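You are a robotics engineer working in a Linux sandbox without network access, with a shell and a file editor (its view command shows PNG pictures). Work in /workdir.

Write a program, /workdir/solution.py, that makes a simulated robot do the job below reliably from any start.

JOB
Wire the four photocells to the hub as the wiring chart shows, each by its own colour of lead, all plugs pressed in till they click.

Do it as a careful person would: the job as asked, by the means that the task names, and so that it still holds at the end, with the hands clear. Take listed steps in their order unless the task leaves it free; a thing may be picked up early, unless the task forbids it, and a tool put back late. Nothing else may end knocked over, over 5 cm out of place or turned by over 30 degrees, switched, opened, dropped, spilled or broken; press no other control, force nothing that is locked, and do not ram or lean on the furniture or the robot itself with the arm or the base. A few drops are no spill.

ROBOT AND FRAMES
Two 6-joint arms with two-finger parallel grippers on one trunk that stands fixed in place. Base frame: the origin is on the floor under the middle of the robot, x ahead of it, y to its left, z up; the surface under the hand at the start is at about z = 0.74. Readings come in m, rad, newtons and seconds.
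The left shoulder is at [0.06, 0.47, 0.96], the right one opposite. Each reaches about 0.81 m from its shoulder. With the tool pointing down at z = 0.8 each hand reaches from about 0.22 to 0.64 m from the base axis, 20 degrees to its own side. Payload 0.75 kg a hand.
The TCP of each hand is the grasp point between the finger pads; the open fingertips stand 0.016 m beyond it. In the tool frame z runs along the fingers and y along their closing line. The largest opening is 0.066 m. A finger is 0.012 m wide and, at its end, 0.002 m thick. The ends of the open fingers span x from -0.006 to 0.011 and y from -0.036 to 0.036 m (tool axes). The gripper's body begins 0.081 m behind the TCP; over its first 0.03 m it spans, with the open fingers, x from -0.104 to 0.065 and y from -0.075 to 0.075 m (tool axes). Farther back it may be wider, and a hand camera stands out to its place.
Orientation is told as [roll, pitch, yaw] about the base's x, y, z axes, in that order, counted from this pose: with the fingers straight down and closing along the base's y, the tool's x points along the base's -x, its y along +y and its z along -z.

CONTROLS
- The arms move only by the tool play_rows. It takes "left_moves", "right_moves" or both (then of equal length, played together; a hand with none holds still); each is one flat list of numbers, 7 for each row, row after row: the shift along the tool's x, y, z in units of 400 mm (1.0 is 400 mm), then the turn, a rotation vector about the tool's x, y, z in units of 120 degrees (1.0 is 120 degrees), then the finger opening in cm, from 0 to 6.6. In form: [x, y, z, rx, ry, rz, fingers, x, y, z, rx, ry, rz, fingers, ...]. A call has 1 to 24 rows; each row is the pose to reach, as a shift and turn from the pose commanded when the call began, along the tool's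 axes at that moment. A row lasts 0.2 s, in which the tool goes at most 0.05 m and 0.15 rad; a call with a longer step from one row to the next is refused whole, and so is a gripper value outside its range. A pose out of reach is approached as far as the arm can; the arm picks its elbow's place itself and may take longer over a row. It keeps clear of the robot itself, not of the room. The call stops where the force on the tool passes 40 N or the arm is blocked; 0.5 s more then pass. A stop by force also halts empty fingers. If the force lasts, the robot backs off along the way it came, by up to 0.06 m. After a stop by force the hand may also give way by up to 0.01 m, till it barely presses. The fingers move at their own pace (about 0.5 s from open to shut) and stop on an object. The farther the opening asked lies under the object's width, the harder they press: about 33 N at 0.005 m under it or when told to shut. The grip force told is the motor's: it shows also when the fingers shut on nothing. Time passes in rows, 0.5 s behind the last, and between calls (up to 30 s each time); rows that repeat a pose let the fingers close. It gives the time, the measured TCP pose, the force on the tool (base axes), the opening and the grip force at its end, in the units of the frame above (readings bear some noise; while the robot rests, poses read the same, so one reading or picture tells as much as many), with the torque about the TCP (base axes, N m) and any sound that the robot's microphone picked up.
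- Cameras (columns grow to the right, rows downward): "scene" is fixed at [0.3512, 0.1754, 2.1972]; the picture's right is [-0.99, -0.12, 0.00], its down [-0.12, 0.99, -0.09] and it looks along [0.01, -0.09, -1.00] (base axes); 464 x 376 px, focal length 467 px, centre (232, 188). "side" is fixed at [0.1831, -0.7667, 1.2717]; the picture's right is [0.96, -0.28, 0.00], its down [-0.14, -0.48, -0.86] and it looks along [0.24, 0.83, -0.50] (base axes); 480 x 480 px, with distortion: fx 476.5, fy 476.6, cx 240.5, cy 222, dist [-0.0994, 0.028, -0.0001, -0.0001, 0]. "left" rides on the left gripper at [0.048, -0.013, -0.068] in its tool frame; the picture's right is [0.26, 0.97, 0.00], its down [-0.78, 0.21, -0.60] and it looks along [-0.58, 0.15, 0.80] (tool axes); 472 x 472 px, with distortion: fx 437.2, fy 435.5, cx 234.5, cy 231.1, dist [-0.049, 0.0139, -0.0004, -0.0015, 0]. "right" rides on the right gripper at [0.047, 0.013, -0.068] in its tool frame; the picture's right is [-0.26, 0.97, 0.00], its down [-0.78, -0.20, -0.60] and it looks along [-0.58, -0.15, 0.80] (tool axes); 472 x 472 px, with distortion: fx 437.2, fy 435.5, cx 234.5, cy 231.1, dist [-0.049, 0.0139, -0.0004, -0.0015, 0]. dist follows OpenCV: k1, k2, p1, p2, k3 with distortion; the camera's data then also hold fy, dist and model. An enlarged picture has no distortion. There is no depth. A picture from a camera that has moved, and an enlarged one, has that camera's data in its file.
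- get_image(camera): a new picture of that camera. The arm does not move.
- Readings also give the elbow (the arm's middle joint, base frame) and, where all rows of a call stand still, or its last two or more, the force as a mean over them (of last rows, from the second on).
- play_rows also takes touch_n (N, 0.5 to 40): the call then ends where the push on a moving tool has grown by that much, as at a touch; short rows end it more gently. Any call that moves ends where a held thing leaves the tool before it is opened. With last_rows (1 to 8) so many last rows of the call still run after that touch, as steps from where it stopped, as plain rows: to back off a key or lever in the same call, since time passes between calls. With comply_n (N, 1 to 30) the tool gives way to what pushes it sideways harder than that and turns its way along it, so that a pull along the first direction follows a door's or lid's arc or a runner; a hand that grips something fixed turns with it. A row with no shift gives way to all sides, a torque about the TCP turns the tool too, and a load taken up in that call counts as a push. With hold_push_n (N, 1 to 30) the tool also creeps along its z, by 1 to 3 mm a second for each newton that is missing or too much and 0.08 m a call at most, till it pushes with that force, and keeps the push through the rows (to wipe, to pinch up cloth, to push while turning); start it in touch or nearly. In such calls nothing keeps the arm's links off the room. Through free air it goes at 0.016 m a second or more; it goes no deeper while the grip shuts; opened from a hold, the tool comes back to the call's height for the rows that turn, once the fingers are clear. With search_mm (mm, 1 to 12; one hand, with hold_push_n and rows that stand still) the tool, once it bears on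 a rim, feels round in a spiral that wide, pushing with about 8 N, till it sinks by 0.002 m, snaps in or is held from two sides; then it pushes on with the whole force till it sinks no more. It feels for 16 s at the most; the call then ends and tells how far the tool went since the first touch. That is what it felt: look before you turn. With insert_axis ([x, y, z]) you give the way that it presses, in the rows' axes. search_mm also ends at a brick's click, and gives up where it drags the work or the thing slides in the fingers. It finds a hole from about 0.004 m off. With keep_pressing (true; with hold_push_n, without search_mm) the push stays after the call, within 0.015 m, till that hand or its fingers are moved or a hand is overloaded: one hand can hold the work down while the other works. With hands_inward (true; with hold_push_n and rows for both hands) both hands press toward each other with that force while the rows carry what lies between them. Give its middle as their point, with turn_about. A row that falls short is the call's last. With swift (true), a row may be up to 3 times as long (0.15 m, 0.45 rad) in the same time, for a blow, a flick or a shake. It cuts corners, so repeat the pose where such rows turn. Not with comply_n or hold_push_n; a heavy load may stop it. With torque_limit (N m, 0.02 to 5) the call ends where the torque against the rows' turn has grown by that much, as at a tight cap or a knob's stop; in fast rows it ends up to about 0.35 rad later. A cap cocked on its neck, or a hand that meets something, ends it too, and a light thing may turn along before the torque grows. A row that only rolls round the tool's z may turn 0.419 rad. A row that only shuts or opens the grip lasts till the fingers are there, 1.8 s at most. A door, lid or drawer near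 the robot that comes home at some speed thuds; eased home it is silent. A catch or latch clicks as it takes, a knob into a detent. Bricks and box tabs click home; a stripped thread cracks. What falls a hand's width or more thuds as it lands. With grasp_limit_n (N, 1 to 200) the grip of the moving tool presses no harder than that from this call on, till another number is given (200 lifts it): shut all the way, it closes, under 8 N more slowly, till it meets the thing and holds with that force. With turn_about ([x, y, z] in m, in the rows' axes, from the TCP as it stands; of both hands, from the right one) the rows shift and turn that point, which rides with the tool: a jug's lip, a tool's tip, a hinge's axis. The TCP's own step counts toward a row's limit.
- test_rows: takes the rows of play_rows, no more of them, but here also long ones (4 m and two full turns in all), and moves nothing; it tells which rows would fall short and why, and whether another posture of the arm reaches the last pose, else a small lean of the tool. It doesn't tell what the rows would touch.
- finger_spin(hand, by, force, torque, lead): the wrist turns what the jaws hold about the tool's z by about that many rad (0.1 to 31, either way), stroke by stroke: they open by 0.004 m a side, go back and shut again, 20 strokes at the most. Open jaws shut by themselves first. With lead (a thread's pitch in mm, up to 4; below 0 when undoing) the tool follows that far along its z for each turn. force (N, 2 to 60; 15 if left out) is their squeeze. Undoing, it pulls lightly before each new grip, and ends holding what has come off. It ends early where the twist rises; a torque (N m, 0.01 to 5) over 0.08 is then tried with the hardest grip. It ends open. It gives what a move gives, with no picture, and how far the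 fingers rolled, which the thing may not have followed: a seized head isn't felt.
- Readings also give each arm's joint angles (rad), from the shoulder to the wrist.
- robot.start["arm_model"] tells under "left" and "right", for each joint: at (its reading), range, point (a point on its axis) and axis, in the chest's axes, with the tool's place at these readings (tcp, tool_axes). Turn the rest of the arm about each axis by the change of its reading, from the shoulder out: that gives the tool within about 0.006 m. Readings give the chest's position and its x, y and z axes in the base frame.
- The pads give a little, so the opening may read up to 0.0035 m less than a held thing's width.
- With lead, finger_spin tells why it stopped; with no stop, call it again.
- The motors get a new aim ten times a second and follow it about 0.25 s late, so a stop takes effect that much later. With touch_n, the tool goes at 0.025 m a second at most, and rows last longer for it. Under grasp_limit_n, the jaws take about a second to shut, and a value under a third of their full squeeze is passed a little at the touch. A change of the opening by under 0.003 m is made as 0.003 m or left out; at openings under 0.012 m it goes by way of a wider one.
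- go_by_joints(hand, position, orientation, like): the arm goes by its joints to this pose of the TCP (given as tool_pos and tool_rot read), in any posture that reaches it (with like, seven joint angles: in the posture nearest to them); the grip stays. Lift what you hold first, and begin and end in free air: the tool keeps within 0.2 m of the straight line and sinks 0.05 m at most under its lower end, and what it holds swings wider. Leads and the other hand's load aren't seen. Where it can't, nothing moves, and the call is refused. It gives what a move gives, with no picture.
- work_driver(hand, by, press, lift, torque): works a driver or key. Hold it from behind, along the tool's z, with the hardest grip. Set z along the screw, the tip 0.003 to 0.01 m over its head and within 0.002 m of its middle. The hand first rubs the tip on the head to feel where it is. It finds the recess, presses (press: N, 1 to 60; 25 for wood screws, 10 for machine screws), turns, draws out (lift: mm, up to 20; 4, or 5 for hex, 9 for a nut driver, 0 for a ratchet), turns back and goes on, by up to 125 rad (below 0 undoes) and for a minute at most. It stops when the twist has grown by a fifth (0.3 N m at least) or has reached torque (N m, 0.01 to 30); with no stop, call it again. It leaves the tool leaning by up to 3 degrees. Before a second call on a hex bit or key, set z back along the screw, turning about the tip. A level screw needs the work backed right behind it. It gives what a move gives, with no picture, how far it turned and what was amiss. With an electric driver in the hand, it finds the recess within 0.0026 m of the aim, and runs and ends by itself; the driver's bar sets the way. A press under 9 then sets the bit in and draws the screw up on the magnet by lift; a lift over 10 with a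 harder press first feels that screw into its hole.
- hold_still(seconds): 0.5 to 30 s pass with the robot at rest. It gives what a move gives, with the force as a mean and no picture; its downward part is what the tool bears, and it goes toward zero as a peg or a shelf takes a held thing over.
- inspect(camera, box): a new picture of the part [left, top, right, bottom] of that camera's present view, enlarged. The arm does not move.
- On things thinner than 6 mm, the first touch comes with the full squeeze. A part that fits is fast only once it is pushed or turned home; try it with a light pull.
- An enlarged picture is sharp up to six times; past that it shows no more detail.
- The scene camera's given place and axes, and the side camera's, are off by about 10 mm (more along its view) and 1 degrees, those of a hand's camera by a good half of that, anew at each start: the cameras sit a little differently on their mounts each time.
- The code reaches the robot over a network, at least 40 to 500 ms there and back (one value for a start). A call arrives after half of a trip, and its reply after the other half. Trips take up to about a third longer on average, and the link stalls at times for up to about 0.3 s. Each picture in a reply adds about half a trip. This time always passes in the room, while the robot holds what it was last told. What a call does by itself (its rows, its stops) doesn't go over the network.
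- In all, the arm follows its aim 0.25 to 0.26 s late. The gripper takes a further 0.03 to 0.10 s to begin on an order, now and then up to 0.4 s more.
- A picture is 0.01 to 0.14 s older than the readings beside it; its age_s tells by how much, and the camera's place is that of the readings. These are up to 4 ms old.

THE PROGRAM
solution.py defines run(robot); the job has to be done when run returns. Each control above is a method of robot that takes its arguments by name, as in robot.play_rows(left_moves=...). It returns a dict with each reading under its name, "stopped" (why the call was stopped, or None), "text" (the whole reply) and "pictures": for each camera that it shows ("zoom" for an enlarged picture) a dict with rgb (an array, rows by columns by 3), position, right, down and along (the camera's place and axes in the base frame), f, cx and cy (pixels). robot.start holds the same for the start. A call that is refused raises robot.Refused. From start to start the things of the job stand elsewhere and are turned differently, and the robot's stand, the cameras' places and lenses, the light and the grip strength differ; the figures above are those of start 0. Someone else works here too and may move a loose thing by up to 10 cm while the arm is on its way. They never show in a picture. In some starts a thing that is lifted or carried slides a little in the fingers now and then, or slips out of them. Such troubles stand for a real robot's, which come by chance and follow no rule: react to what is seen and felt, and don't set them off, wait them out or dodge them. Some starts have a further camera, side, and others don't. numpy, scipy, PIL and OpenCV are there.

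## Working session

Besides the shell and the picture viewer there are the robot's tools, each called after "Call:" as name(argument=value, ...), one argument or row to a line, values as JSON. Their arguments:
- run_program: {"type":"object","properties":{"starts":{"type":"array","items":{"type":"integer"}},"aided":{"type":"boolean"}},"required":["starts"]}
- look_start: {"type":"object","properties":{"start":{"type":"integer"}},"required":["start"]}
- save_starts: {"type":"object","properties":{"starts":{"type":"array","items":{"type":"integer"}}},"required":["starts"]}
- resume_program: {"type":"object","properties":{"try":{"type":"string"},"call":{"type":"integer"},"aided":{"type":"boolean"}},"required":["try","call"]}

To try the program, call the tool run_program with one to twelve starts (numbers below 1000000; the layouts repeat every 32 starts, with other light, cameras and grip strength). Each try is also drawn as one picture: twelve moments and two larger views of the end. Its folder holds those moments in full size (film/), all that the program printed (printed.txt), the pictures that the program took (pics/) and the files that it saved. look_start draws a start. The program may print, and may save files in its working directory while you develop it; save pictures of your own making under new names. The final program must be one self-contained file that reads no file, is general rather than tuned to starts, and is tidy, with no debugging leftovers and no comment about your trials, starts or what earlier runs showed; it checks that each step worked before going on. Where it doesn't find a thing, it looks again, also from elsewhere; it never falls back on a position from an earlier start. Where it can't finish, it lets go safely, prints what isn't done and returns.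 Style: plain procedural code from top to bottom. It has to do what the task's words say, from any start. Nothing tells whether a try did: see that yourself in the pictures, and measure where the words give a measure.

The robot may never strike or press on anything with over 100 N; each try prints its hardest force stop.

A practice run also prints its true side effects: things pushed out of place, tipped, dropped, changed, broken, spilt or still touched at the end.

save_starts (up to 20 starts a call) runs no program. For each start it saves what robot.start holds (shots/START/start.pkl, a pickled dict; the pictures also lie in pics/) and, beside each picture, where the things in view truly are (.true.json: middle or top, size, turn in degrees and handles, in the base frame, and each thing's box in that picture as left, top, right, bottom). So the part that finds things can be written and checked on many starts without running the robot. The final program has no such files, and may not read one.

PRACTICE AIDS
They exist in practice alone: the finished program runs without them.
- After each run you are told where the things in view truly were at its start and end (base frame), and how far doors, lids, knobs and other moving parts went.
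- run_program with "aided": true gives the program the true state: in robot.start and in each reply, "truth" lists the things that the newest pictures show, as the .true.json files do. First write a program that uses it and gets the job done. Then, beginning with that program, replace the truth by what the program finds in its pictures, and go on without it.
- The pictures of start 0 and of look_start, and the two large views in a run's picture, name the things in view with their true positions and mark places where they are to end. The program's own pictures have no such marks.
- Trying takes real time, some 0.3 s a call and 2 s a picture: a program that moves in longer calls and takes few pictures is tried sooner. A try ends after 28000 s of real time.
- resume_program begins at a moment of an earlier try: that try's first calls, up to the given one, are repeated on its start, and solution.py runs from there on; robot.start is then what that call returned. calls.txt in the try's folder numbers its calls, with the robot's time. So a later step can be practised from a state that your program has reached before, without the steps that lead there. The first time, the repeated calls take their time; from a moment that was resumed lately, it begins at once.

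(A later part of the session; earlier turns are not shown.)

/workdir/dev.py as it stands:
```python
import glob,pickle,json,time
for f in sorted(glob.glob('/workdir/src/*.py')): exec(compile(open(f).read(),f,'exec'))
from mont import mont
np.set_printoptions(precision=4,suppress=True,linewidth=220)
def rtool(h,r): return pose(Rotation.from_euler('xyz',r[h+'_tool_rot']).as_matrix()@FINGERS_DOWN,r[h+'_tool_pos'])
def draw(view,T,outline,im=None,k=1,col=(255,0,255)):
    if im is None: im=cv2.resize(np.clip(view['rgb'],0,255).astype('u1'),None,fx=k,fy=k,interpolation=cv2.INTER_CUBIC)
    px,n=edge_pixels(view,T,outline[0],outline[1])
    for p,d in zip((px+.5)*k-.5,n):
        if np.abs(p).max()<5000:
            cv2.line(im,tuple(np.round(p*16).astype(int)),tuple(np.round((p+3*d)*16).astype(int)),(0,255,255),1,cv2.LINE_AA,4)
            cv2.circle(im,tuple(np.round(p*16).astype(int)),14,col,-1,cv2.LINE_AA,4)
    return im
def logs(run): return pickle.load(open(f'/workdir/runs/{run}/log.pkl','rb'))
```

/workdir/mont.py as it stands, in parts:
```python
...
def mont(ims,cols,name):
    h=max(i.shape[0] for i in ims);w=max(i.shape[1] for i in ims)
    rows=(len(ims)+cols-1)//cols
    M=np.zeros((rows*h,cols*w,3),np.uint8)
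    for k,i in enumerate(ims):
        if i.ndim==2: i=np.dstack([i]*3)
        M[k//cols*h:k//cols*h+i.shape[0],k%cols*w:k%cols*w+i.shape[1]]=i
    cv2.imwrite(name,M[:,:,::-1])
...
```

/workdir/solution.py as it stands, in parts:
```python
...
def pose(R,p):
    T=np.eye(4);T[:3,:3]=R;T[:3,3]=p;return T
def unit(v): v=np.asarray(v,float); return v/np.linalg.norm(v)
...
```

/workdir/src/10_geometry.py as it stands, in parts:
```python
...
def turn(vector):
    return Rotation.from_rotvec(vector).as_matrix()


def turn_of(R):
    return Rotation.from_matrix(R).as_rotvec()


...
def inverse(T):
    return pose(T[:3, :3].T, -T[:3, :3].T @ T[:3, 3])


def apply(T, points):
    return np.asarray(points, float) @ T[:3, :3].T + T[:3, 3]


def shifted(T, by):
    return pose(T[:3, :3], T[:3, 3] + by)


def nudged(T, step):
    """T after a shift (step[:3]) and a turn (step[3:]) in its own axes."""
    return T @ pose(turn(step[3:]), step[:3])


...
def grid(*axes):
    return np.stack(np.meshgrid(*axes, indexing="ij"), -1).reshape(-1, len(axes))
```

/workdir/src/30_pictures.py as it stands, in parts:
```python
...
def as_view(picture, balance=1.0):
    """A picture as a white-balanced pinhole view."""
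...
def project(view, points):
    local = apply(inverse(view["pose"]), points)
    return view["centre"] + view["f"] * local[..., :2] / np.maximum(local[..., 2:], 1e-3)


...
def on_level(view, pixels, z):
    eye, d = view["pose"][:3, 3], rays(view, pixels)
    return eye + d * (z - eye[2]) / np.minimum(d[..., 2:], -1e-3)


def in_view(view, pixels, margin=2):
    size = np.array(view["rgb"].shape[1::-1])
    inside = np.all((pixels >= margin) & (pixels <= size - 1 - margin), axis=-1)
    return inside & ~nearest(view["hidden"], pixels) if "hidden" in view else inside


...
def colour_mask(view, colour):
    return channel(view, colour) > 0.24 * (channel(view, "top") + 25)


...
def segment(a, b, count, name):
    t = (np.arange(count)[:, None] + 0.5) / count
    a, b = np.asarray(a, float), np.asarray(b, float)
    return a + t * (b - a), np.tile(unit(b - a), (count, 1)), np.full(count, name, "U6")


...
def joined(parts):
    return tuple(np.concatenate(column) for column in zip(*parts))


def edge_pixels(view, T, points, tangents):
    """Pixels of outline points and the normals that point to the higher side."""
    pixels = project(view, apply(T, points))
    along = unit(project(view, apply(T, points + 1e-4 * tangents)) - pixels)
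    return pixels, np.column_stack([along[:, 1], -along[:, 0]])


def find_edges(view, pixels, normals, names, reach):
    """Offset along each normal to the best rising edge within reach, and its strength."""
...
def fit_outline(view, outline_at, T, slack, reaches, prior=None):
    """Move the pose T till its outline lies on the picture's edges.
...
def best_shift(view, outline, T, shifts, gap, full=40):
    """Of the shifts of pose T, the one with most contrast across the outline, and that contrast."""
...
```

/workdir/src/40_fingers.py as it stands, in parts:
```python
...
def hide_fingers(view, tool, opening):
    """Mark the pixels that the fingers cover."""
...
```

```bash
cd /workdir; cat exp/lib0.py; cat exp/e3.py; cat tmp/rig.py; cat tmp/arm.py; cat tmp/plug.py
```

```text
import numpy as np, cv2, pickle, time
from scipy.spatial.transform import Rotation as Rot
np.set_printoptions(precision=4,suppress=True,linewidth=200)
DOWN=np.diag([-1.,1,-1])
S={}
def pose(R,p):
    T=np.eye(4);T[:3,:3]=R;T[:3,3]=p;return T
def unit(v): v=np.asarray(v,float); return v/np.linalg.norm(v)
def tool(h,r=None):
    r=r or S['last']
    return pose(Rot.from_euler('xyz',r[h+'_tool_rot']).as_matrix()@DOWN,r[h+'_tool_pos'])
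def aim(heading,pitch):
    z=np.array([np.cos(heading)*np.cos(pitch),np.sin(heading)*np.cos(pitch),-np.sin(pitch)])
    y=np.array([-np.sin(heading),np.cos(heading),0]);return np.column_stack([np.cross(y,z),y,z])
def begin(robot):
    S['robot']=robot;S['last']=robot.start if 'left_tool_pos' in robot.start else robot.hold_still(seconds=0.5)
    S['grip']={h:(S['last'][h+'_width']*100 if S['last'][h+'_grip_force']<3 else 0) for h in('left','right')}
    S['grip']={h:min(6.6,v) for h,v in S['grip'].items()}
    S['log']=[]
def play(h,rels,**kw):
    rows=[]
    for D in rels: rows+=list(D[:3,3]/0.4)+list(Rot.from_matrix(D[:3,:3]).as_rotvec()/np.radians(120))+[S['grip'][h]]
    S['last']=S['robot'].play_rows(**{h+'_moves':[float(v) for v in rows]},**kw)
    if S['last']['stopped']: print('stopped',S['last']['stopped'])
    return S['last']
def move(h,T,step=0.03,turn=0.12,**kw):
    D=np.linalg.inv(tool(h))@T
    return rel(h,D,step,turn,**kw)
def rel(h,D,step=0.03,turn=0.12,**kw):
    rv=Rot.from_matrix(D[:3,:3]).as_rotvec()
    n=int(max(np.linalg.norm(D[:3,3])/step,np.linalg.norm(rv)/turn))+1
    P=[pose(Rot.from_rotvec(rv*k/n).as_matrix(),D[:3,3]*k/n) for k in range(n+1)]
    for a in range(0,n,24):
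        B=np.linalg.inv(P[a]); r=play(h,[B@Q for Q in P[a+1:a+25]],**kw)
        if r['stopped']: break
    return r
def shift(h,d,**kw):
    return rel(h,pose(np.eye(3),tool(h)[:3,:3].T@np.array(d,float)),**kw)
def grip(h,w,**kw):
    S['grip'][h]=w; return play(h,[np.eye(4)],**kw)
def plugs(c,r=None):
    return [(t['centre'],t.get('yaw'),t.get('tilt')) for t in (r or S['last']).get('truth',[]) if t['name']==c+' plug']
def snap(cam,box=None,tag=''):
    r=S['robot'].inspect(camera=cam,box=[int(b) for b in box]) if box is not None else S['robot'].get_image(camera=cam)
    p=r['pictures']['zoom' if box is not None else cam]
    S['log'].append(dict(cam=cam,tag=tag,pic=p,truth=r.get('truth'),last={k:v for k,v in S['last'].items() if k not in('pictures','truth')}))
    return r
def around(cam,X,size):
    c=S['cams'][cam]; d=np.array(X)-c['position']; z=d@c['along']; u=c['cx']+c['f']*(d@c['right'])/z; v=c['cy']+c['f']*(d@c['down'])/z
    H,W=c['rgb'].shape[:2]
    u=np.clip(u,size/2,W-size/2);v=np.clip(v,size/2,H-size/2)
    return snap(cam,[u-size/2,v-size/2,u+size/2,v+size/2])
def dump(): pickle.dump(S['log'],open('log.pkl','wb'))
def say(h,tag=''):
    r=S['last'];print(tag,r['time_s'],r[h+'_tool_pos'],r[h+'_tool_rot'],'F',r[h+'_ft_force'],'w',r[h+'_width'],r[h+'_grip_force'])
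def extra(r=None):
    r=r or S['last']
    print('   ',{k:v for k,v in r.items() if k not in('text','truth','pictures','time_s') and not k.startswith(('left_','right_','chest')) and 'joints allow' not in k})
SIDE={'left':-1,'right':1}
L1,L2,L3,A0=0.30585,0.30,0.1997,0.19595
def Rz(a): c,s=np.cos(a),np.sin(a); return np.array([[c,-s,0],[s,c,0],[0,0,1.]])
def Ry(a): c,s=np.cos(a),np.sin(a); return np.array([[c,0,s],[0,1.,0],[-s,0,c]])
def Rx(a): c,s=np.cos(a),np.sin(a); return np.array([[1.,0,0],[0,c,-s],[0,s,c]])
def sh(h): return np.array([0.06,-SIDE[h]*0.47,0.96])
def joints(h,r=None): return np.delete(np.array((r or S['last'])[h+'_joint angles']),2)
def fk(h,q):
    s=SIDE[h];A=Rz(s*q[0]);F=A@Ry(q[1]+q[2]);R=F@Rz(s*q[3])@Ry(q[4])@Rz(s*q[5])
    return pose(R,sh(h)+L1*(A@Ry(q[1]+A0))[:,2]+L2*F[:,2]+L3*R[:,2])
def ik(h,T,flip=False):
    s=SIDE[h];w=T[:3,3]-L3*T[:3,2]-sh(h);az=np.arctan2(w[1],w[0]);r=np.hypot(w[0],w[1]);d=np.linalg.norm(w)
    if d>L1+L2: return None
    e=np.arccos((d*d-L1*L1-L2*L2)/(2*L1*L2));u=np.arctan2(r,w[2])-np.arctan2(L2*np.sin(e),L1+L2*np.cos(e))
    M=(Rz(az)@Ry(u+e)).T@T[:3,:3];f=-1 if flip else 1
    return np.array([s*az,u-A0,e+A0,s*np.arctan2(f*M[1,2],f*M[0,2]),f*np.arccos(M[2,2]),s*np.arctan2(f*M[2,1],-f*M[2,0])])
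def go(h,T):
    q=ik(h,T)
    S['last']=S['robot'].go_by_joints(hand=h,position=[float(v) for v in T[:3,3]],orientation=[float(v) for v in Rot.from_matrix(T[:3,:3]@DOWN).as_euler('xyz')],like=[float(v) for v in np.insert(q,2,0)])
    if S['last']['stopped']: print('stopped',S['last']['stopped'])
    return q
def both(Ts,step=0.045,turn=0.14):
    D={h:np.linalg.inv(tool(h))@T for h,T in Ts.items()};rv={h:Rot.from_matrix(D[h][:3,:3]).as_rotvec() for h in D}
    n=max(int(max(np.linalg.norm(D[h][:3,3])/step,np.linalg.norm(rv[h])/turn))+1 for h in D)
    S['last']=S['robot'].play_rows(**{h+'_moves':[float(v) for k in range(1,n+1) for v in [*(D[h][:3,3]*k/n/0.4),*(rv[h]*k/n/np.radians(120)),S['grip'][h]]] for h in D})
    if S['last']['stopped']: print('stopped',S['last']['stopped'])
def run(robot):
    begin(robot); S['cams']=robot.start['pictures']; t0=time.time()
    both({'left':pose(aim(0,np.pi/2),[0.27,0.58,1.0]),'right':pose(aim(0,np.pi/2),[0.27,-0.55,1.0])})
    r=snap('scene',tag='park')
    ch=[t for t in robot.start['truth']+r['truth'] if t['name']=='wiring chart'][0]['centre']
    c=np.array([ch[0]-0.25,ch[1],0.77])
    around('scene',c,170);around('scene',ch,220);around('scene',[0.35,0.33,0.74],170);around('scene',[0.35,-0.3,0.74],170)
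    for w in (6.6,4,1.5):
        S['grip']={h:w for h in SIDE}
        if w<6: both({h:tool(h) for h in SIDE})
        for h in SIDE: snap(h,tag='fingers')
    S['grip']={h:6.6 for h in SIDE}
    for h in SIDE:
        s=SIDE[h]; home=tool(h)
        for hd,pt,d in [(0.3,1.57,[0.15,0,0.2]),(0.8,1.57,[0.10,0,0.17]),(0.8,1.1,[0.16,0,0.13]),(0.5,0.9,[0.17,0,0.1]),(1.1,0.8,[0.2,0,0.1])]:
            T=pose(aim(s*hd,pt),c+Rz(s*hd)@[-d[0],0,d[2]])
            if ik(h,T) is None: continue
            both({h:T}); S['last']=robot.hold_still(seconds=0.5); snap(h,tag='rig')
        both({h:pose(tool(h)[:3,:3],tool(h)[:3,3]+[0,0,0.1])});both({h:home})
    print('real',time.time()-t0,S['last']['time_s'])
    dump()
exec(open('dev.py').read())
from scipy.optimize import least_squares
names='lx0 lx1 lw lp ph ch cx cp rh rr hx1 hy hz rc sx0 sw ro oz0 oz1'.split()
m=np.array([.067,.087,.034,.074,.038,.071,.113,.074,.0032,.0075,.0145,.124,.0265,.0075,.103,.01,.0085,.016,.026])
def ro(m,eye,fine=True):
    lx0,lx1,lw,lp,ph,ch,cx,cp,rh,rr,hx1,hy,hz,rc,sx0,sw,r_o,oz0,oz1=m;P=[];A=np.linspace(0,2*np.pi,10,endpoint=False)
    for k in (-1.5,-.5,.5,1.5):
        c=[[lx0,k*lp-lw,0],[lx1,k*lp-lw,0],[lx1,k*lp+lw,0],[lx0,k*lp+lw,0]]
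        for i in range(4): P.append(segment(c[i],c[(i+1)%4],3 if i%2==0 else 5,'yellow'))
        c=[[sx0+.01,k*cp+sw,0],[sx0,k*cp+sw,0],[sx0,k*cp-sw,0],[sx0+.01,k*cp-sw,0]]
        for i in range(3): P.append(segment(c[i],c[i+1],2,'red'))
        C=np.array([cx,k*cp,0]);side=unit(np.cross(UP,C-eye))
        for s in(1,-1):
          for r,z0,z1,nm in[(rc,ch-.009,ch-.002,'dark'),(r_o,oz0,oz1,'red')]:
            a,b=C+s*r*side+UP*z1,C+s*r*side+UP*z0
            P.append(segment(*((b,a) if s<0 else (a,b)),2,nm))
        if fine: P.append(arc(C+UP*ch,rh,A,'dark'))
    for k in range(6):
        if fine: P.append(arc(np.array([0,(k-2.5)*.038,ph]),rh,A,'dark'))
    P.append(segment([hx1,-hy+.004,hz],[hx1,hy-.004,hz],8,'dark'))
    for s in (1,-1):
        z=0 if s*eye[1]>hy else hz
        P.append(segment(*[[.012,s*hy,z],[-.03,s*hy,z]][::s],4,'dark'))
    return joined(P)
D=[]
for st in (0,1,2,3,4,5,8,19):
    L=logs(f'006_start{st}')
    v=as_view(L[1]['pic'],grey_balance(L[0]['pic']['rgb']))
    c=on_level(v,np.array([232,188]),.745);best=(None,-1)
    for yaw in np.arange(-.2,.21,.025):
        T=pose(turn(UP*yaw),c-[.02,0,0]);a=np.arange(-.1,.1,.004)
        r=best_shift(v,ro(m,apply(inverse(T),v['pose'][:3,3]),False),T,grid(a,a,[0]),2.5)
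        if r[1]>best[1]: best=r
    T0,sh=fit_outline(v,lambda T:ro(m,apply(inverse(T),v['pose'][:3,3])),best[0],[.01,.01,.003,.003,.003,.05],(4,3,2))
    print(st,T0[:3,3],turn_of(T0[:3,:3]),best[1],sh)
    for h in('left','right'):
        E=[e for e in L if e['cam']==h and e['last'][h+'_width']>0.06];bal=grey_balance(E[1]['pic']['rgb'])
        vs=[as_view(e['pic'],bal) for e in E]
        M,sh=fit_mount(vs[:3],inverse(rtool(h,E[1]['last']))@vs[1]['pose'],.0659)
        for e,v in list(zip(E,vs))[1:]:
            W=rtool(h,e['last']);v['pose']=W@M;a=np.arange(-.048,.049,.004);hide_fingers(v,W,.066)
            eye=apply(inverse(T0),v['pose'][:3,3])
            C=[]
            for yaw in (-.09,-.045,0,.045,.09):
              T,sc=best_shift(v,ro(m,eye,False),T0@pose(turn(UP*yaw)),grid(a,a,[-.024,-.012,0,.012,.024]),6)
              T,sh=fit_outline(v,lambda T:ro(m,apply(inverse(T),v['pose'][:3,3]),False),T,[.02]*3+[.06]*3,(12,10,8,6))
              C.append(fit_outline(v,lambda T:ro(m,apply(inverse(T),v['pose'][:3,3])),T,[.02]*3+[.06]*3,(5,4,3)))
            T,sh=max(C,key=lambda c:c[1])
            for k in ('green','blue','top','light'): v.pop(k)
            D.append(dict(st=st,h=h,v=v,T=T,T0=T0,W=W,sh=sh,q=np.delete(e['last'][h+'_joint angles'],2),F=e['last'][h+'_ft_force']))
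print(np.array([d['sh'] for d in D]).round(2))
G=[d for d in D if d['sh']>.6]
for reach in (6,5,4,3,3):
    obs=[]
    for i,d in enumerate(G):
        v=d['v'];eye=apply(inverse(d['T']),v['pose'][:3,3]);o=ro(m,eye);px,n=edge_pixels(v,d['T'],o[0],o[1]);off,s=find_edges(v,px,n,o[2],reach)
        k=(s>3)*in_view(v,px,5)*1.;p0=px+off[:,None]*n
        Jm=np.column_stack([((project(v,apply(d['T'],ro(m+1e-5*e,eye)[0]))-px)*n).sum(1)/1e-5 for e in np.eye(len(m))])
        Jp=np.column_stack([((project(v,apply(nudged(d['T'],1e-5*e),o[0]))-px)*n).sum(1)/1e-5 for e in np.eye(6)])
        J=np.zeros((len(px),len(m)+6*len(G)));J[:,:len(m)]=Jm;J[:,len(m)+6*i:len(m)+6*i+6]=Jp;obs.append((J*k[:,None],off*k))
    J=np.vstack([o[0] for o in obs]);y=np.concatenate([o[1] for o in obs]);x=np.zeros(J.shape[1])
    for it in range(8):
        w=1/(1+((y-J@x)/(3 if it<2 else .7))**2);x=np.linalg.solve((J.T*w)@J+np.eye(len(x))*100,(J.T*w)@y)
    m=m+x[:len(m)]
    for i,d in enumerate(G): d['T']=nudged(d['T'],x[len(m)+6*i:len(m)+6*i+6])
    print(dict(zip(names,(m*1000).round(2).tolist())),np.median(np.abs(y-J@x)[y!=0]))
for d in D:
    v=d['v'];d['T'],d['sh']=fit_outline(v,lambda T:ro(m,apply(inverse(T),v['pose'][:3,3])),d['T'],[.02]*3+[.06]*3,(5,4,3))
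    X=d['T0']@inverse(d['T'])@d['W']
    if d['st'] in(0,1,2,19) and d['sh']>.6: print(d['st'],d['h'],round(d['sh'],2),'dp',((X[:3,3]-d['W'][:3,3])*1000).round(1),'dr base',np.degrees(turn_of(X[:3,:3]@d['W'][:3,:3].T)).round(1),'tool',np.degrees(turn_of(d['W'][:3,:3].T@X[:3,:3])).round(1),d['q'].round(2))
pickle.dump([{k:v for k,v in d.items() if k!='v'} for d in D],open('tmp/arm.pkl','wb'))
mont([draw(d['v'],d['T'],ro(m,apply(inverse(d['T']),d['v']['pose'][:3,3]))) for d in D[8:11]],3,'tmp/a.png')
exec(open('dev.py').read())
from scipy.optimize import least_squares
src=open('exp/lib0.py').read();exec(src[src.index('SIDE='):src.index('def go(')])
D=pickle.load(open('tmp/arm.pkl','rb'))
for mode in (0,1,2):
  allr=[]
  for st in (0,1,2,3,4,5,8,19):
    G=[d for d in D if d['st']==st]
    def res(x):
        T=pose(turn(UP*x[3]),x[:3]);r=[]
        for d in G:
            k=0 if d['h']=='left' else 1;o=x[4+6*k:10+6*k];X=T@inverse(d['T'])@d['W']
            q=ik(d['h'],d['W'],d['q'][4]<0)
            P=fk(d['h'],q+o)
            if mode>=1: P=nudged(P,x[16+6*k:22+6*k])
            if mode>=2: P=shifted(P,x[28+3*k:31+3*k])
            r+=list((P[:3,3]-X[:3,3])*1000)+list(np.degrees(turn_of(P[:3,:3]@X[:3,:3].T))*3)
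        return np.r_[r,x[4:16]/np.tile([.02,.01,.01,.05,.05,.1],2),x[16:28]/np.tile([.001]*3+[.006]*3,2),x[28:]/.003]
    R=least_squares(res,np.r_[G[0]['T0'][:3,3],np.zeros(31)],x_scale='jac');r=R.fun[:6*len(G)].reshape(-1,6);allr.append(r)
    if mode<2: print(st,R.x[:4],np.degrees(R.x[4:16]).round(1),r.std(0).round(1))
  print('mode',mode,np.vstack(allr).std(0)/[1,1,1,3,3,3])
exec(open('dev.py').read())
names='r zf zr rb0 rb1 zb rp'.split()
m=np.array([.0065,.0155,-.0155,.0033,.0026,-.0255,.0026])
def po(m,eye,c):
    r,zf,zr,rb0,rb1,zb,rp=m;P=[];az=np.arctan2(eye[1],eye[0]);d=np.hypot(*eye[:2])
    for r0,z0,r1,z1,n,nm in [(r,zr+.002,r,.003,8,c),(rb1,zb+.001,rb0,zr-.004,3,c)]:
        for s in(1,-1):
            a=az+s*np.arccos(r0/d);e=np.array([np.cos(a),np.sin(a),0]);A,B=r0*e+z0*UP,r1*e+z1*UP
            P.append(segment(*((A,B) if s>0 else (B,A)),n,nm))
    for z,s in[(zf,1),(zr,-1)]:
        hid=s*(eye[2]-z)>0;a=np.radians([-70,-58,-46,46,58,70]+([] if hid or s<0 else [-30,-15,0,15,30]))+az+np.pi*hid
        P.append(arc(z*UP,r-.0003,a,c,1 if eye[2]>z else -1))
    return joined(P)
D=[]
L=logs('004_start0');L2=logs('005_start0')
for e,c,d in [(L[0],(252,110),(262,65)),(L[1],(252,188),(265,135)),(L[0],(397,135),(412,100)),(L2[1],(289,250),(280,210)),(L2[2],(234,220),(224,165))]:
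    v=as_view(e['pic']);best=(None,-1)
    for z in np.arange(.08,.2,.006):
      for tl in (-.6,-.3,0,.3,.6):
        r0,r1=rays(v,c),rays(v,d);T=frame_along(unit(r1-r0)+tl*r0,v['pose'][:3,3]+z*r0)
        R=fit_outline(v,lambda T:po(m,apply(inverse(T),v['pose'][:3,3]),'blue'),T,[.02]*3+[.3,.3,.001],(8,5,3,3))
        if R[1]>best[1]: best=R
    print(best[0][:3,3],best[0][:3,2],best[1],[(t['centre'],t['yaw'],t['tilt']) for t in e['truth'] if t['name']=='blue plug']);D.append((v,best[0]))
mont([draw(v,T,po(m,apply(inverse(T),v['pose'][:3,3]),'blue'),k=3)[max(0,int(project(v,T[:3,3])[1]*3)-350):,max(0,int(project(v,T[:3,3])[0]*3)-200):][:700,:380] for v,T in D],5,'tmp/a.png')
```

View /workdir/start0/pics/000_side.png

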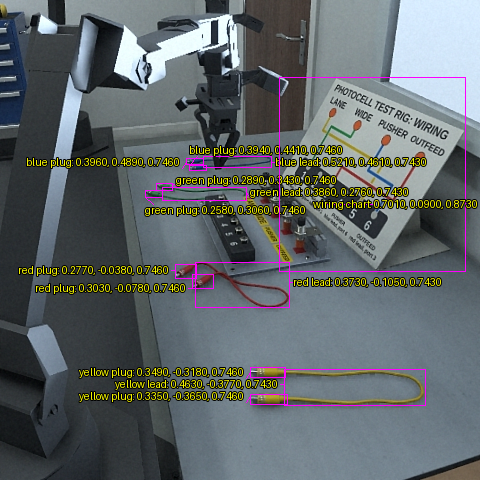

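```bash
cd /workdir; cat > tmp/v.py <<'E'
exec(open('dev.py').read())
L=logs('006_start0')
print([(e['cam'],e['tag']) for e in L])
mont([e['pic']['rgb'] for e in L[:5]]+[L[i]['pic']['rgb'] for i in (11,13,14,15)],3,'tmp/a.png')
print(L[0]['truth'])
E
python tmp/v.py; cat exp/e1.py exp/e2.py; cat mont.py
```

```text
[('scene', 'park'), ('scene', ''), ('scene', ''), ('scene', ''), ('scene', ''), ('left', 'fingers'), ('right', 'fingers'), ('left', 'fingers'), ('right', 'fingers'), ('left', 'fingers'), ('right', 'fingers'), ('left', 'rig'), ('left', 'rig'), ('left', 'rig'), ('left', 'rig'), ('left', 'rig'), ('right', 'rig'), ('right', 'rig'), ('right', 'rig')]
[{'name': 'yellow lead', 'centre': [0.463, -0.377, 0.743], 'corners': [[0.357, -0.371, 0.746], [0.543, -0.418, 0.742], [0.55, -0.386, 0.742], [0.371, -0.325, 0.746]], 'top_z': 0.747}, {'name': 'yellow plug', 'centre': [0.349, -0.318, 0.746], 'size': [0.013, 0.013, 0.05], 'yaw': -106.0, 'tilt': 90, 'foot_top_z': [0.74, 0.753]}, {'name': 'yellow plug', 'centre': [0.335, -0.365, 0.746], 'size': [0.013, 0.013, 0.05], 'yaw': -106.0, 'tilt': 90, 'foot_top_z': [0.74, 0.753]}, {'name': 'green lead', 'centre': [0.386, 0.276, 0.743], 'corners': [[0.276, 0.292, 0.746], [0.467, 0.241, 0.742], [0.478, 0.273, 0.742], [0.306, 0.328, 0.746]], 'top_z': 0.747}, {'name': 'green plug', 'centre': [0.289, 0.343, 0.746], 'size': [0.013, 0.013, 0.05], 'yaw': -130.0, 'tilt': 90, 'foot_top_z': [0.74, 0.753]}, {'name': 'green plug', 'centre': [0.258, 0.306, 0.746], 'size': [0.013, 0.013, 0.05], 'yaw': -130.0, 'tilt': 90, 'foot_top_z': [0.74, 0.753]}, {'name': 'blue lead', 'centre': [0.521, 0.461, 0.743], 'corners': [[0.417, 0.44, 0.746], [0.609, 0.441, 0.742], [0.607, 0.474, 0.742], [0.418, 0.488, 0.746]], 'top_z': 0.747}, {'name': 'blue plug',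 'centre': [0.396, 0.489, 0.746], 'size': [0.013, 0.013, 0.05], 'yaw': -92.0, 'tilt': 90, 'foot_top_z': [0.74, 0.753]}, {'name': 'blue plug', 'centre': [0.394, 0.441, 0.746], 'size': [0.013, 0.013, 0.05], 'yaw': -92.0, 'tilt': 90, 'foot_top_z': [0.74, 0.753]}, {'name': 'red lead', 'centre': [0.373, -0.105, 0.743], 'corners': [[0.296, -0.026, 0.746], [0.412, -0.176, 0.742], [0.44, -0.151, 0.742], [0.314, -0.019, 0.746]], 'top_z': 0.747}, {'name': 'red plug', 'centre': [0.277, -0.038, 0.746], 'size': [0.013, 0.013, 0.05], 'yaw': -58.0, 'tilt': 90, 'foot_top_z': [0.74, 0.753]}, {'name': 'red plug', 'centre': [0.303, -0.078, 0.746], 'size': [0.013, 0.013, 0.05], 'yaw': -58.0, 'tilt': 90, 'foot_top_z': [0.74, 0.753]}]
def run(robot):
    begin(robot); S['cams']=robot.start['pictures']; t0=time.time()
    h='left'
    move('right',pose(aim(0.5,1.2),[0.35,-0.15,1.05]))
    S['grip'][h]=3.5
    T=pose(aim(0,np.pi/2),[0.394,0.440,0.80]); move(h,T); say(h); move(h,T); say(h)
    snap('left')
    T=pose(aim(0,np.pi/2),[0.394,0.440,0.745]); move(h,T,touch_n=5); say(h,'touch'); extra()
    snap('left'); around('side',[0.394,0.44,0.76],80)
    shift(h,[0,0,0.002]); say(h)
    grip(h,0); say(h,'grip'); extra(); print(plugs('blue'))
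    snap('left')
    shift(h,[0,0,0.1]); say(h); print(plugs('blue'))
    snap('left');around('side',[0.45,0.44,0.8],160)
    shift(h,[0,0,0.15]); say(h); print(plugs('blue'))
    around('side',[0.45,0.44,0.87],200)
    move(h,pose(aim(-0.8,0.6),[0.40,0.2,1.2]));say(h); print(plugs('blue'))
    snap('side')
    move(h,pose(aim(-1.0,0.0),[0.36,0.0,1.36]));say(h); print(plugs('blue'))
    for k in range(16):
        S['last']=robot.hold_still(seconds=0.5); print(S['last']['time_s'],plugs('blue'))
    snap('side');snap('left');snap('scene')
    for k in range(4):
        S['last']=robot.hold_still(seconds=5); print(S['last']['time_s'],plugs('blue'))
    print([t for t in S['last']['truth'] if 'blue' in t['name']])
    print('real',time.time()-t0)
    h='right'
    move(h,pose(aim(0.9,0.95),[0.36,-0.1,0.85]));say(h)
    for d in [[0.001,0,0]]*5+[[-0.001,0,0]]*8+[[0,0.001,0]]*6+[[0,-0.001,0]]*6+[[0,0,0.001]]*6:
        shift(h,d); say(h,d)
    snap('right');snap('side')
    dump()
def run(robot):
    begin(robot); t0=time.time()
    S['cams']={'side':snap('side')['pictures']['side']}
    h='right'; R=aim(0.9,0.87); P=np.array([0.376,-0.058,0.998]); G=np.array([0.003,0,0.005])
    S['grip'][h]=5
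    move(h,pose(R,P-R@G-0.07*np.array([np.cos(.9),np.sin(.9),0]))); say(h); snap(h)
    move(h,pose(R,P-R@G),step=0.02); move(h,pose(R,P-R@G)); say(h); snap(h); print(plugs('blue'))
    around('side',P,100)
    grip(h,0); say(h); print(plugs('blue')); snap(h); snap(h,[120,0,356,236])
    move('left',pose(aim(-1.0,0.0),[0.36,0.1,1.2]))
    Q=np.array([0.396,-0.0218,0.781+0.025+0.012])
    move(h,pose(R,Q-R@G+[0,0,0.1]))
    move('left',pose(aim(-1.0,0.0),[0.36,0.12,1.05]))
    move(h,pose(R,Q-R@G)); move(h,pose(R,Q-R@G)); say(h); print(plugs('blue'))
    snap(h); snap(h,[120,0,356,236]); snap('side'); around('side',Q,80)
    dump()
import pickle,sys,numpy as np,cv2
def mont(ims,cols,name):
    h=max(i.shape[0] for i in ims);w=max(i.shape[1] for i in ims)
    rows=(len(ims)+cols-1)//cols
    M=np.zeros((rows*h,cols*w,3),np.uint8)
    for k,i in enumerate(ims):
        if i.ndim==2: i=np.dstack([i]*3)
        M[k//cols*h:k//cols*h+i.shape[0],k%cols*w:k%cols*w+i.shape[1]]=i
    cv2.imwrite(name,M[:,:,::-1])
if __name__=='__main__':
    cam=sys.argv[1];a,b=int(sys.argv[2]),int(sys.argv[3])
    ims=[]
    for s in range(a,b):
        d=pickle.load(open(f'shots/{s}/start.pkl','rb'))
        if cam in d['pictures']:
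            i=d['pictures'][cam]['rgb'].copy()
            cv2.putText(i,str(s),(5,20),0,0.7,(255,0,255),2)
            ims.append(i)
    mont(ims,4,sys.argv[4])
```

View /workdir/tmp/a.png

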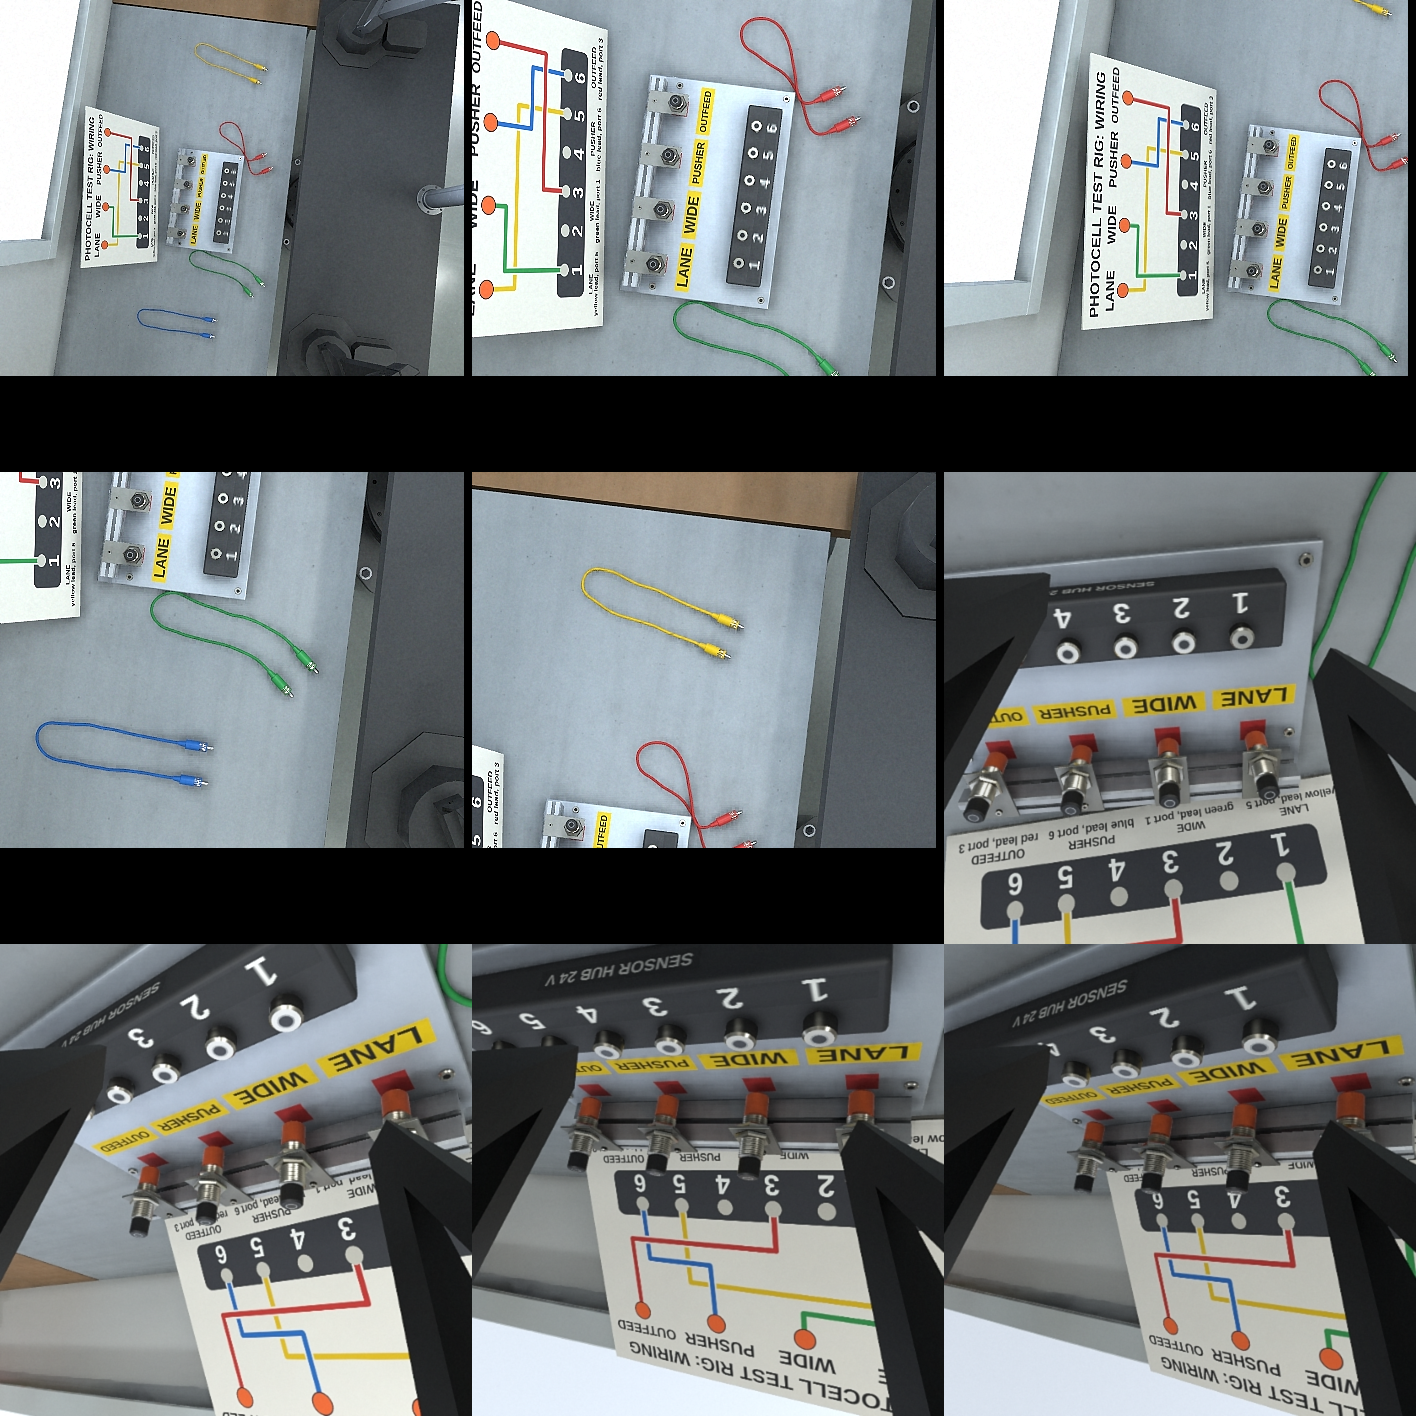

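```bash
cd /workdir; cat > src/00_head.py <<'E'
"""Wire the four photocells to the hub as the wiring chart shows."""

from types import SimpleNamespace

import cv2
import numpy as np
from scipy import ndimage
from scipy.optimize import least_squares
from scipy.spatial.transform import Rotation

UP = np.array([0.0, 0.0, 1.0])
FINGERS_DOWN = np.diag([-1.0, 1.0, -1.0])
TABLE_Z = 0.74
SIDE = {"left": 1, "right": -1}

# What is known of the robot and the bench; filled in as the job goes on.
known = SimpleNamespace()


class Trouble(Exception):
    """A step did not work."""
E
cat > src/20_arm.py <<'E'


# ---------------------------------------------------------------- the arms

UPPER_ARM, FOREARM, HAND, ELBOW_BEND = 0.30585, 0.30, 0.1997, 0.19595
JOINTS_LOW = np.array([-3.0, -1.75, 0.25, -2.9, 0.25, -2.9])
JOINTS_HIGH = np.array([3.0, 1.17, 3.0, 2.9, 2.1, 2.9])


def about_z(a):
    c, s = np.cos(a), np.sin(a)
    return np.array([[c, -s, 0], [s, c, 0], [0, 0, 1]])


def about_y(a):
    c, s = np.cos(a), np.sin(a)
    return np.array([[c, 0, s], [0, 1, 0], [-s, 0, c]])


def shoulder(hand):
    return np.array([0.06, 0.47 * SIDE[hand], 0.96])


def tool_at(hand, q):
    s = -SIDE[hand]
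    upper = about_z(s * q[0]) @ about_y(q[1] + ELBOW_BEND)
    fore = about_z(s * q[0]) @ about_y(q[1] + q[2])
    R = fore @ about_z(s * q[3]) @ about_y(q[4]) @ about_z(s * q[5])
    return pose(R, shoulder(hand) + UPPER_ARM * upper[:, 2] + FOREARM * fore[:, 2] + HAND * R[:, 2])


def joints_for(hand, T):
    """Joint angles for a tool pose, elbow up; the arm is stretched where the pose is too far."""
    s, wrist = -SIDE[hand], T[:3, 3] - HAND * T[:3, 2] - shoulder(hand)
    heading = np.arctan2(wrist[1], wrist[0])
    bend = np.arccos(np.clip((wrist @ wrist - UPPER_ARM ** 2 - FOREARM ** 2) / (2 * UPPER_ARM * FOREARM), -1, 1))
    lean = (np.arctan2(np.hypot(*wrist[:2]), wrist[2])
            - np.arctan2(FOREARM * np.sin(bend), UPPER_ARM + FOREARM * np.cos(bend)))
    M = (about_z(heading) @ about_y(lean + bend)).T @ T[:3, :3]
    return np.array([s * heading, lean - ELBOW_BEND, bend + ELBOW_BEND, s * np.arctan2(M[1, 2], M[0, 2]),
                     np.arccos(np.clip(M[2, 2], -1, 1)), s * np.arctan2(M[2, 1], -M[2, 0])])


def read_tool(hand):
    R = Rotation.from_euler("xyz", known.last[hand + "_tool_rot"]).as_matrix() @ FINGERS_DOWN
    return pose(R, known.last[hand + "_tool_pos"])


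def read_joints(hand):
    return np.delete(np.array(known.last[hand + "_joint angles"], float), 2)


def corrected(hand, T, q, offsets):
    """The true pose of a tool that reads T at joint readings q."""
    return tool_at(hand, q + offsets) @ inverse(tool_at(hand, q)) @ T


def tool(hand):
    return corrected(hand, read_tool(hand), read_joints(hand), known.offsets[hand])


def as_read(hand, T):
    return tool_at(hand, joints_for(hand, T) - known.offsets[hand])


def width(hand):
    return known.last[hand + "_width"]


def keep(reply):
    known.last = reply
    return reply


def rest(seconds=0.5):
    return keep(known.robot.hold_still(seconds=seconds))


def play(steps, **options):
    """Play poses that are given, for each hand, in its present tool frame."""
    moves = {hand + "_moves": [float(v) for D in rows for v in (
        *D[:3, 3] / 0.4, *turn_of(D[:3, :3]) / np.radians(120), 100 * known.opening[hand])]
        for hand, rows in steps.items()}
    return keep(known.robot.play_rows(**moves, **options))


def follow(paths, **options):
    """Follow equally long paths of poses as they would be read. Returns why it stopped, if it did."""
    count = len(next(iter(paths.values())))
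    for first in range(1, count, 24):
        reply = play({hand: [inverse(path[first - 1]) @ T for T in path[first:first + 24]]
                      for hand, path in paths.items()}, **options)
        if reply["stopped"]:
            return reply["stopped"]
    return None


def rows_between(A, B, step):
    return int(max(np.linalg.norm(B[:3, 3] - A[:3, 3]) / step,
                   np.linalg.norm(turn_of(A[:3, :3].T @ B[:3, :3])) / (3 * step))) + 1


def straight(A, B, count):
    spin = turn_of(A[:3, :3].T @ B[:3, :3])
    return [pose(A[:3, :3] @ turn(t * spin), A[:3, 3] + t * (B[:3, 3] - A[:3, 3]))
            for t in np.linspace(0, 1, count + 1)]


def move(hand, T, step=0.03, **options):
    """Move in a straight line to a true pose."""
    A, B = read_tool(hand), as_read(hand, T)
    return follow({hand: straight(A, B, rows_between(A, B, step))}, **options)


def move_by(hand, shift, step=0.03, **options):
    return move(hand, shifted(tool(hand), shift), step, **options)


def swing_to(goals, step=0.045):
    """Move by the joints, so that the wrists keep their posture."""
    ends = {hand: (read_joints(hand), joints_for(hand, T) - known.offsets[hand]) for hand, T in goals.items()}
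    for count in range(1, 200):
        paths = {hand: [tool_at(hand, q) for q in np.linspace(a, b, count + 1)] for hand, (a, b) in ends.items()}
        if all(rows_between(A, B, step) == 1 for path in paths.values() for A, B in zip(path, path[1:])):
            return follow(paths)
    raise Trouble("no way for the arm")


def set_fingers(hand, opening, **options):
    known.opening[hand] = opening
    return play({hand: [pose()]}, **options)
E
cat > src/50_rig.py <<'E'


# ---------------------------------------------------------------- the rig

# The rig's frame: on its plate under the middle of the row of ports, x toward the photocells.
PLATE_Z = TABLE_Z + 0.008
PORTS = np.array([[0, (2.5 - k) * 0.038, 0.038] for k in range(6)])
CELLS = np.array([[0.112, (1.5 - k) * 0.074, 0.0717] for k in range(4)])
CELL_NAMES = ("LANE", "WIDE", "PUSHER", "OUTFEED")
HOLE_RADIUS = 0.00316


def rig_outline(eye, with_holes=True):
    """Edges of labels, photocells, hub and socket holes, as seen from eye (in the rig's frame)."""
    parts = []
    for x, y, top in CELLS:
        label = [[0.0662, y - 0.0339, 0], [0.0861, y - 0.0339, 0], [0.0861, y + 0.0339, 0], [0.0662, y + 0.0339, 0]]
        parts += [segment(label[k], label[(k + 1) % 4], 5 if k % 2 else 3, "yellow") for k in range(4)]
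        spot = [[0.111, y + 0.011, 0], [0.1013, y + 0.011, 0], [0.1013, y - 0.011, 0], [0.111, y - 0.011, 0]]
        parts += [segment(a, b, 2, "red") for a, b in zip(spot, spot[1:])]
        across = unit(np.cross(UP, [x, y, 0] - eye))
        for s in (1, -1):
            for radius, low, high, name in [(0.00767, top - 0.009, top - 0.002, "dark"), (0.0087, 0.016, 0.026, "red")]:
                foot = [x, y, 0] + s * radius * across
                parts.append(segment(*[foot + high * UP, foot + low * UP][::s], 2, name))
    if with_holes:
        parts += [arc(socket, HOLE_RADIUS, np.arange(10) * np.pi / 5, "dark") for socket in (*PORTS, *CELLS)]
    parts.append(segment([0.0144, -0.12, 0.0263], [0.0144, 0.12, 0.0263], 8, "dark"))
    for s in (1, -1):
        z = 0 if s * eye[1] > 0.1245 else 0.0263
        parts.append(segment(*[[0.012, s * 0.1245, z], [-0.03, s * 0.1245, z]][::s], 4, "dark"))
    return joined(parts)


def rig_outline_for(view, with_holes=True):
    return lambda T: rig_outline(apply(inverse(T), view["pose"][:3, 3]), with_holes)


def rig_from_above(view):
    """The rig's pose in a view from far above, and the fit's share."""
    labels = cv2.morphologyEx(colour_mask(view, "yellow").astype(np.float32), cv2.MORPH_OPEN, np.ones((2, 2)))
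    middle = on_level(view, view["centre"], PLATE_Z)
    scale = view["f"] / np.linalg.norm(middle - view["pose"][:3, 3])
    span, best = np.arange(-0.1, 0.1, 0.004), (None, -1)
    for yaw in np.arange(-0.25, 0.26, 0.025):
        T = pose(about_z(yaw), middle - [0.05, 0, 0])
        found = best_shift(view, rig_outline_for(view, False)(T), T, grid(span, span, [0]), 2.5)
        best = max(best, found, key=lambda f: f[1])
    return fit_outline(view, rig_outline_for(view), best[0], [0.01, 0.01, 0.003, 0.003, 0.003, 0.05], (4, 3, 2))


def rig_from_near(view, guess, wide):
    """The rig's pose in a hand's view, and the fit's share; wide searches far around the guess."""
    span, slack, fits = np.arange(-0.048, 0.049, 0.004), [0.02] * 3 + [0.06] * 3, []
    for yaw in (-0.09, -0.045, 0, 0.045, 0.09) if wide else (0,):
        T = guess @ pose(about_z(yaw))
        if wide:
            T, _ = best_shift(view, rig_outline_for(view, False)(T), T, grid(span, span, span[6:19:3]), 6)
        T, _ = fit_outline(view, rig_outline_for(view, False), T, slack, (12, 10, 8, 6))
        fits.append(fit_outline(view, rig_outline_for(view), T, slack, (5, 4, 3)))
    return max(fits, key=lambda f: f[1])


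def note_sighting(hand, view, T):
    """Keep where the rig's edges lie in a hand's view, for calibrate."""
    points, tangents, names = rig_outline_for(view)(T)
    pixels, normals = edge_pixels(view, T, points, tangents)
    offsets, strength = find_edges(view, pixels, normals, names, 3)
    good = in_view(view, pixels, 5) & (strength > 2.5) & (np.abs(offsets) < 2)
    known.sightings.append(dict(hand=hand, tool=read_tool(hand), joints=read_joints(hand), f=view["f"],
                                centre=view["centre"], points=points[good], normals=normals[good],
                                pixels=(pixels + offsets[:, None] * normals)[good]))


def calibrate():
    """Fit the rig's place, the joints' zero errors and the cameras' mounts to all sightings."""
    spread = np.r_[0.05, 0.05, 0.001, 0.1,
                   np.tile([0.02, 0.01, 0.01, 0.05, 0.05, 0.05] + [0.0007] * 3 + [0.005] * 3, 2)]

    def unpack(x):
        x = x * spread
        arms = dict(zip(SIDE, x[4:].reshape(2, 12)))
        return (nudged(known.rig_guess, [*x[:3], 0, 0, x[3]]), {hand: arms[hand][:6] for hand in SIDE},
                {hand: nudged(known.finger_mount[hand], arms[hand][6:]) for hand in SIDE})

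    def misfit(x):
        rig, offsets, mounts = unpack(x)
        errors = [x]
        for seen in known.sightings:
            hand = seen["hand"]
            camera = corrected(hand, seen["tool"], seen["joints"], offsets[hand]) @ mounts[hand]
            pixels = project(dict(seen, pose=camera), apply(rig, seen["points"]))
            errors.append(((pixels - seen["pixels"]) * seen["normals"]).sum(1) / 6)
        return np.concatenate(errors)

    fit = least_squares(misfit, known.calibration)
    known.calibration = fit.x
    known.rig, known.offsets, known.mount = unpack(fit.x)
    return 6 * np.sqrt(np.mean(fit.fun[len(spread):] ** 2))
E
cat > src/45_cameras.py <<'E'


# ---------------------------------------------------------------- taking pictures

def take(camera, box=None):
    if box is None:
        return known.robot.get_image(camera=camera)["pictures"][camera]
    return known.robot.inspect(camera=camera, box=[int(round(b)) for b in box])["pictures"]["zoom"]


def hand_view(hand):
    view = as_view(take(hand), known.balance[hand])
    view["pose"] = tool(hand) @ known.mount[hand]
    hide_fingers(view, tool(hand), width(hand))
    return view


def scene_view(around=None, span=None):
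    """The scene camera's view; with around, enlarged so that it spans that many metres there."""
    box = None
    if around is not None:
        whole, size = known.scene, np.array(known.scene["rgb"].shape[1::-1])
        half = min(0.5 * span * whole["f"] / np.linalg.norm(around - whole["pose"][:3, 3]), size.min() / 2)
        middle = np.clip(project(whole, around), half, size - half)
        box = [*(middle - half), *(middle + half)]
    view = as_view(take("scene", box), known.balance["scene"])
    view["pose"] = known.scene_error @ view["pose"]
    return view
E
cat > build.sh <<'E'
#!/bin/sh
# ./build.sh            -> final solution.py from src/
# ./build.sh exp/x.py   -> src/ + debugging helpers + experiment
cd /workdir
if [ $# -eq 0 ]; then cat src/*.py > solution.py; else cat src/*.py exp/dbg.py "$@" > solution.py; fi
python -c "import ast;ast.parse(open('solution.py').read())"; wc -l solution.py
E
chmod +x build.sh
python - <<'E'
import pickle
d=pickle.load(open('/workdir/shots/0/start.pkl','rb'))
print(d.keys()); print(d['arm_model']['left'])
E
```

```text
dict_keys(['stopped', 'text', 'time_s', 'left_tool_pos', 'left_tool_rot', 'left_ft_force', 'left_wrist_torque', 'left_width', 'left_grip_force', 'left_joint angles', 'left_elbow', 'right_tool_pos', 'right_tool_rot', 'right_ft_force', 'right_wrist_torque', 'right_width', 'right_grip_force', 'right_joint angles', 'right_elbow', 'chest position', 'chest axes', 'pictures', 'arm_model'])
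{'at': [0.44977, 0.13003, 0.0, 1.51198, 0.00017, 1.52158, 0.44733], 'range': [[-3.05433, 3.05433], [-1.81514, 1.22173], [0.0, 0.0], [0.03491, 3.10669], [-3.05433, 3.05433], [-1.8326, 2.19911], [-3.05433, 3.05433]], 'point': [[0.06, 0.47, -0.048], [0.06, 0.47, 0.0], [0.06, 0.47, 0.0], [0.1482, 0.4274, 0.2897], [0.3279, 0.3407, 0.2755], [0.4177, 0.2973, 0.2684], [0.4156, 0.2983, 0.1637]], 'axis': [[0.0, 0.0, -1.0], [0.4348, 0.9006, 0.0], [0.0, 0.0, 0.0], [0.4348, 0.9006, 0.0], [-0.8983, 0.4336, 0.0712], [0.4347, 0.9006, -0.0001], [0.0199, -0.0095, 0.9998]], 'slides': [False, False, False, False, False, False, False], 'tcp': [0.4138, 0.2992, 0.0687], 'tool_axes': [[-0.9998, 0.0016, 0.0191], [0.0018, 1.0, 0.0095], [-0.0191, 0.0095, -0.9998]]}
```

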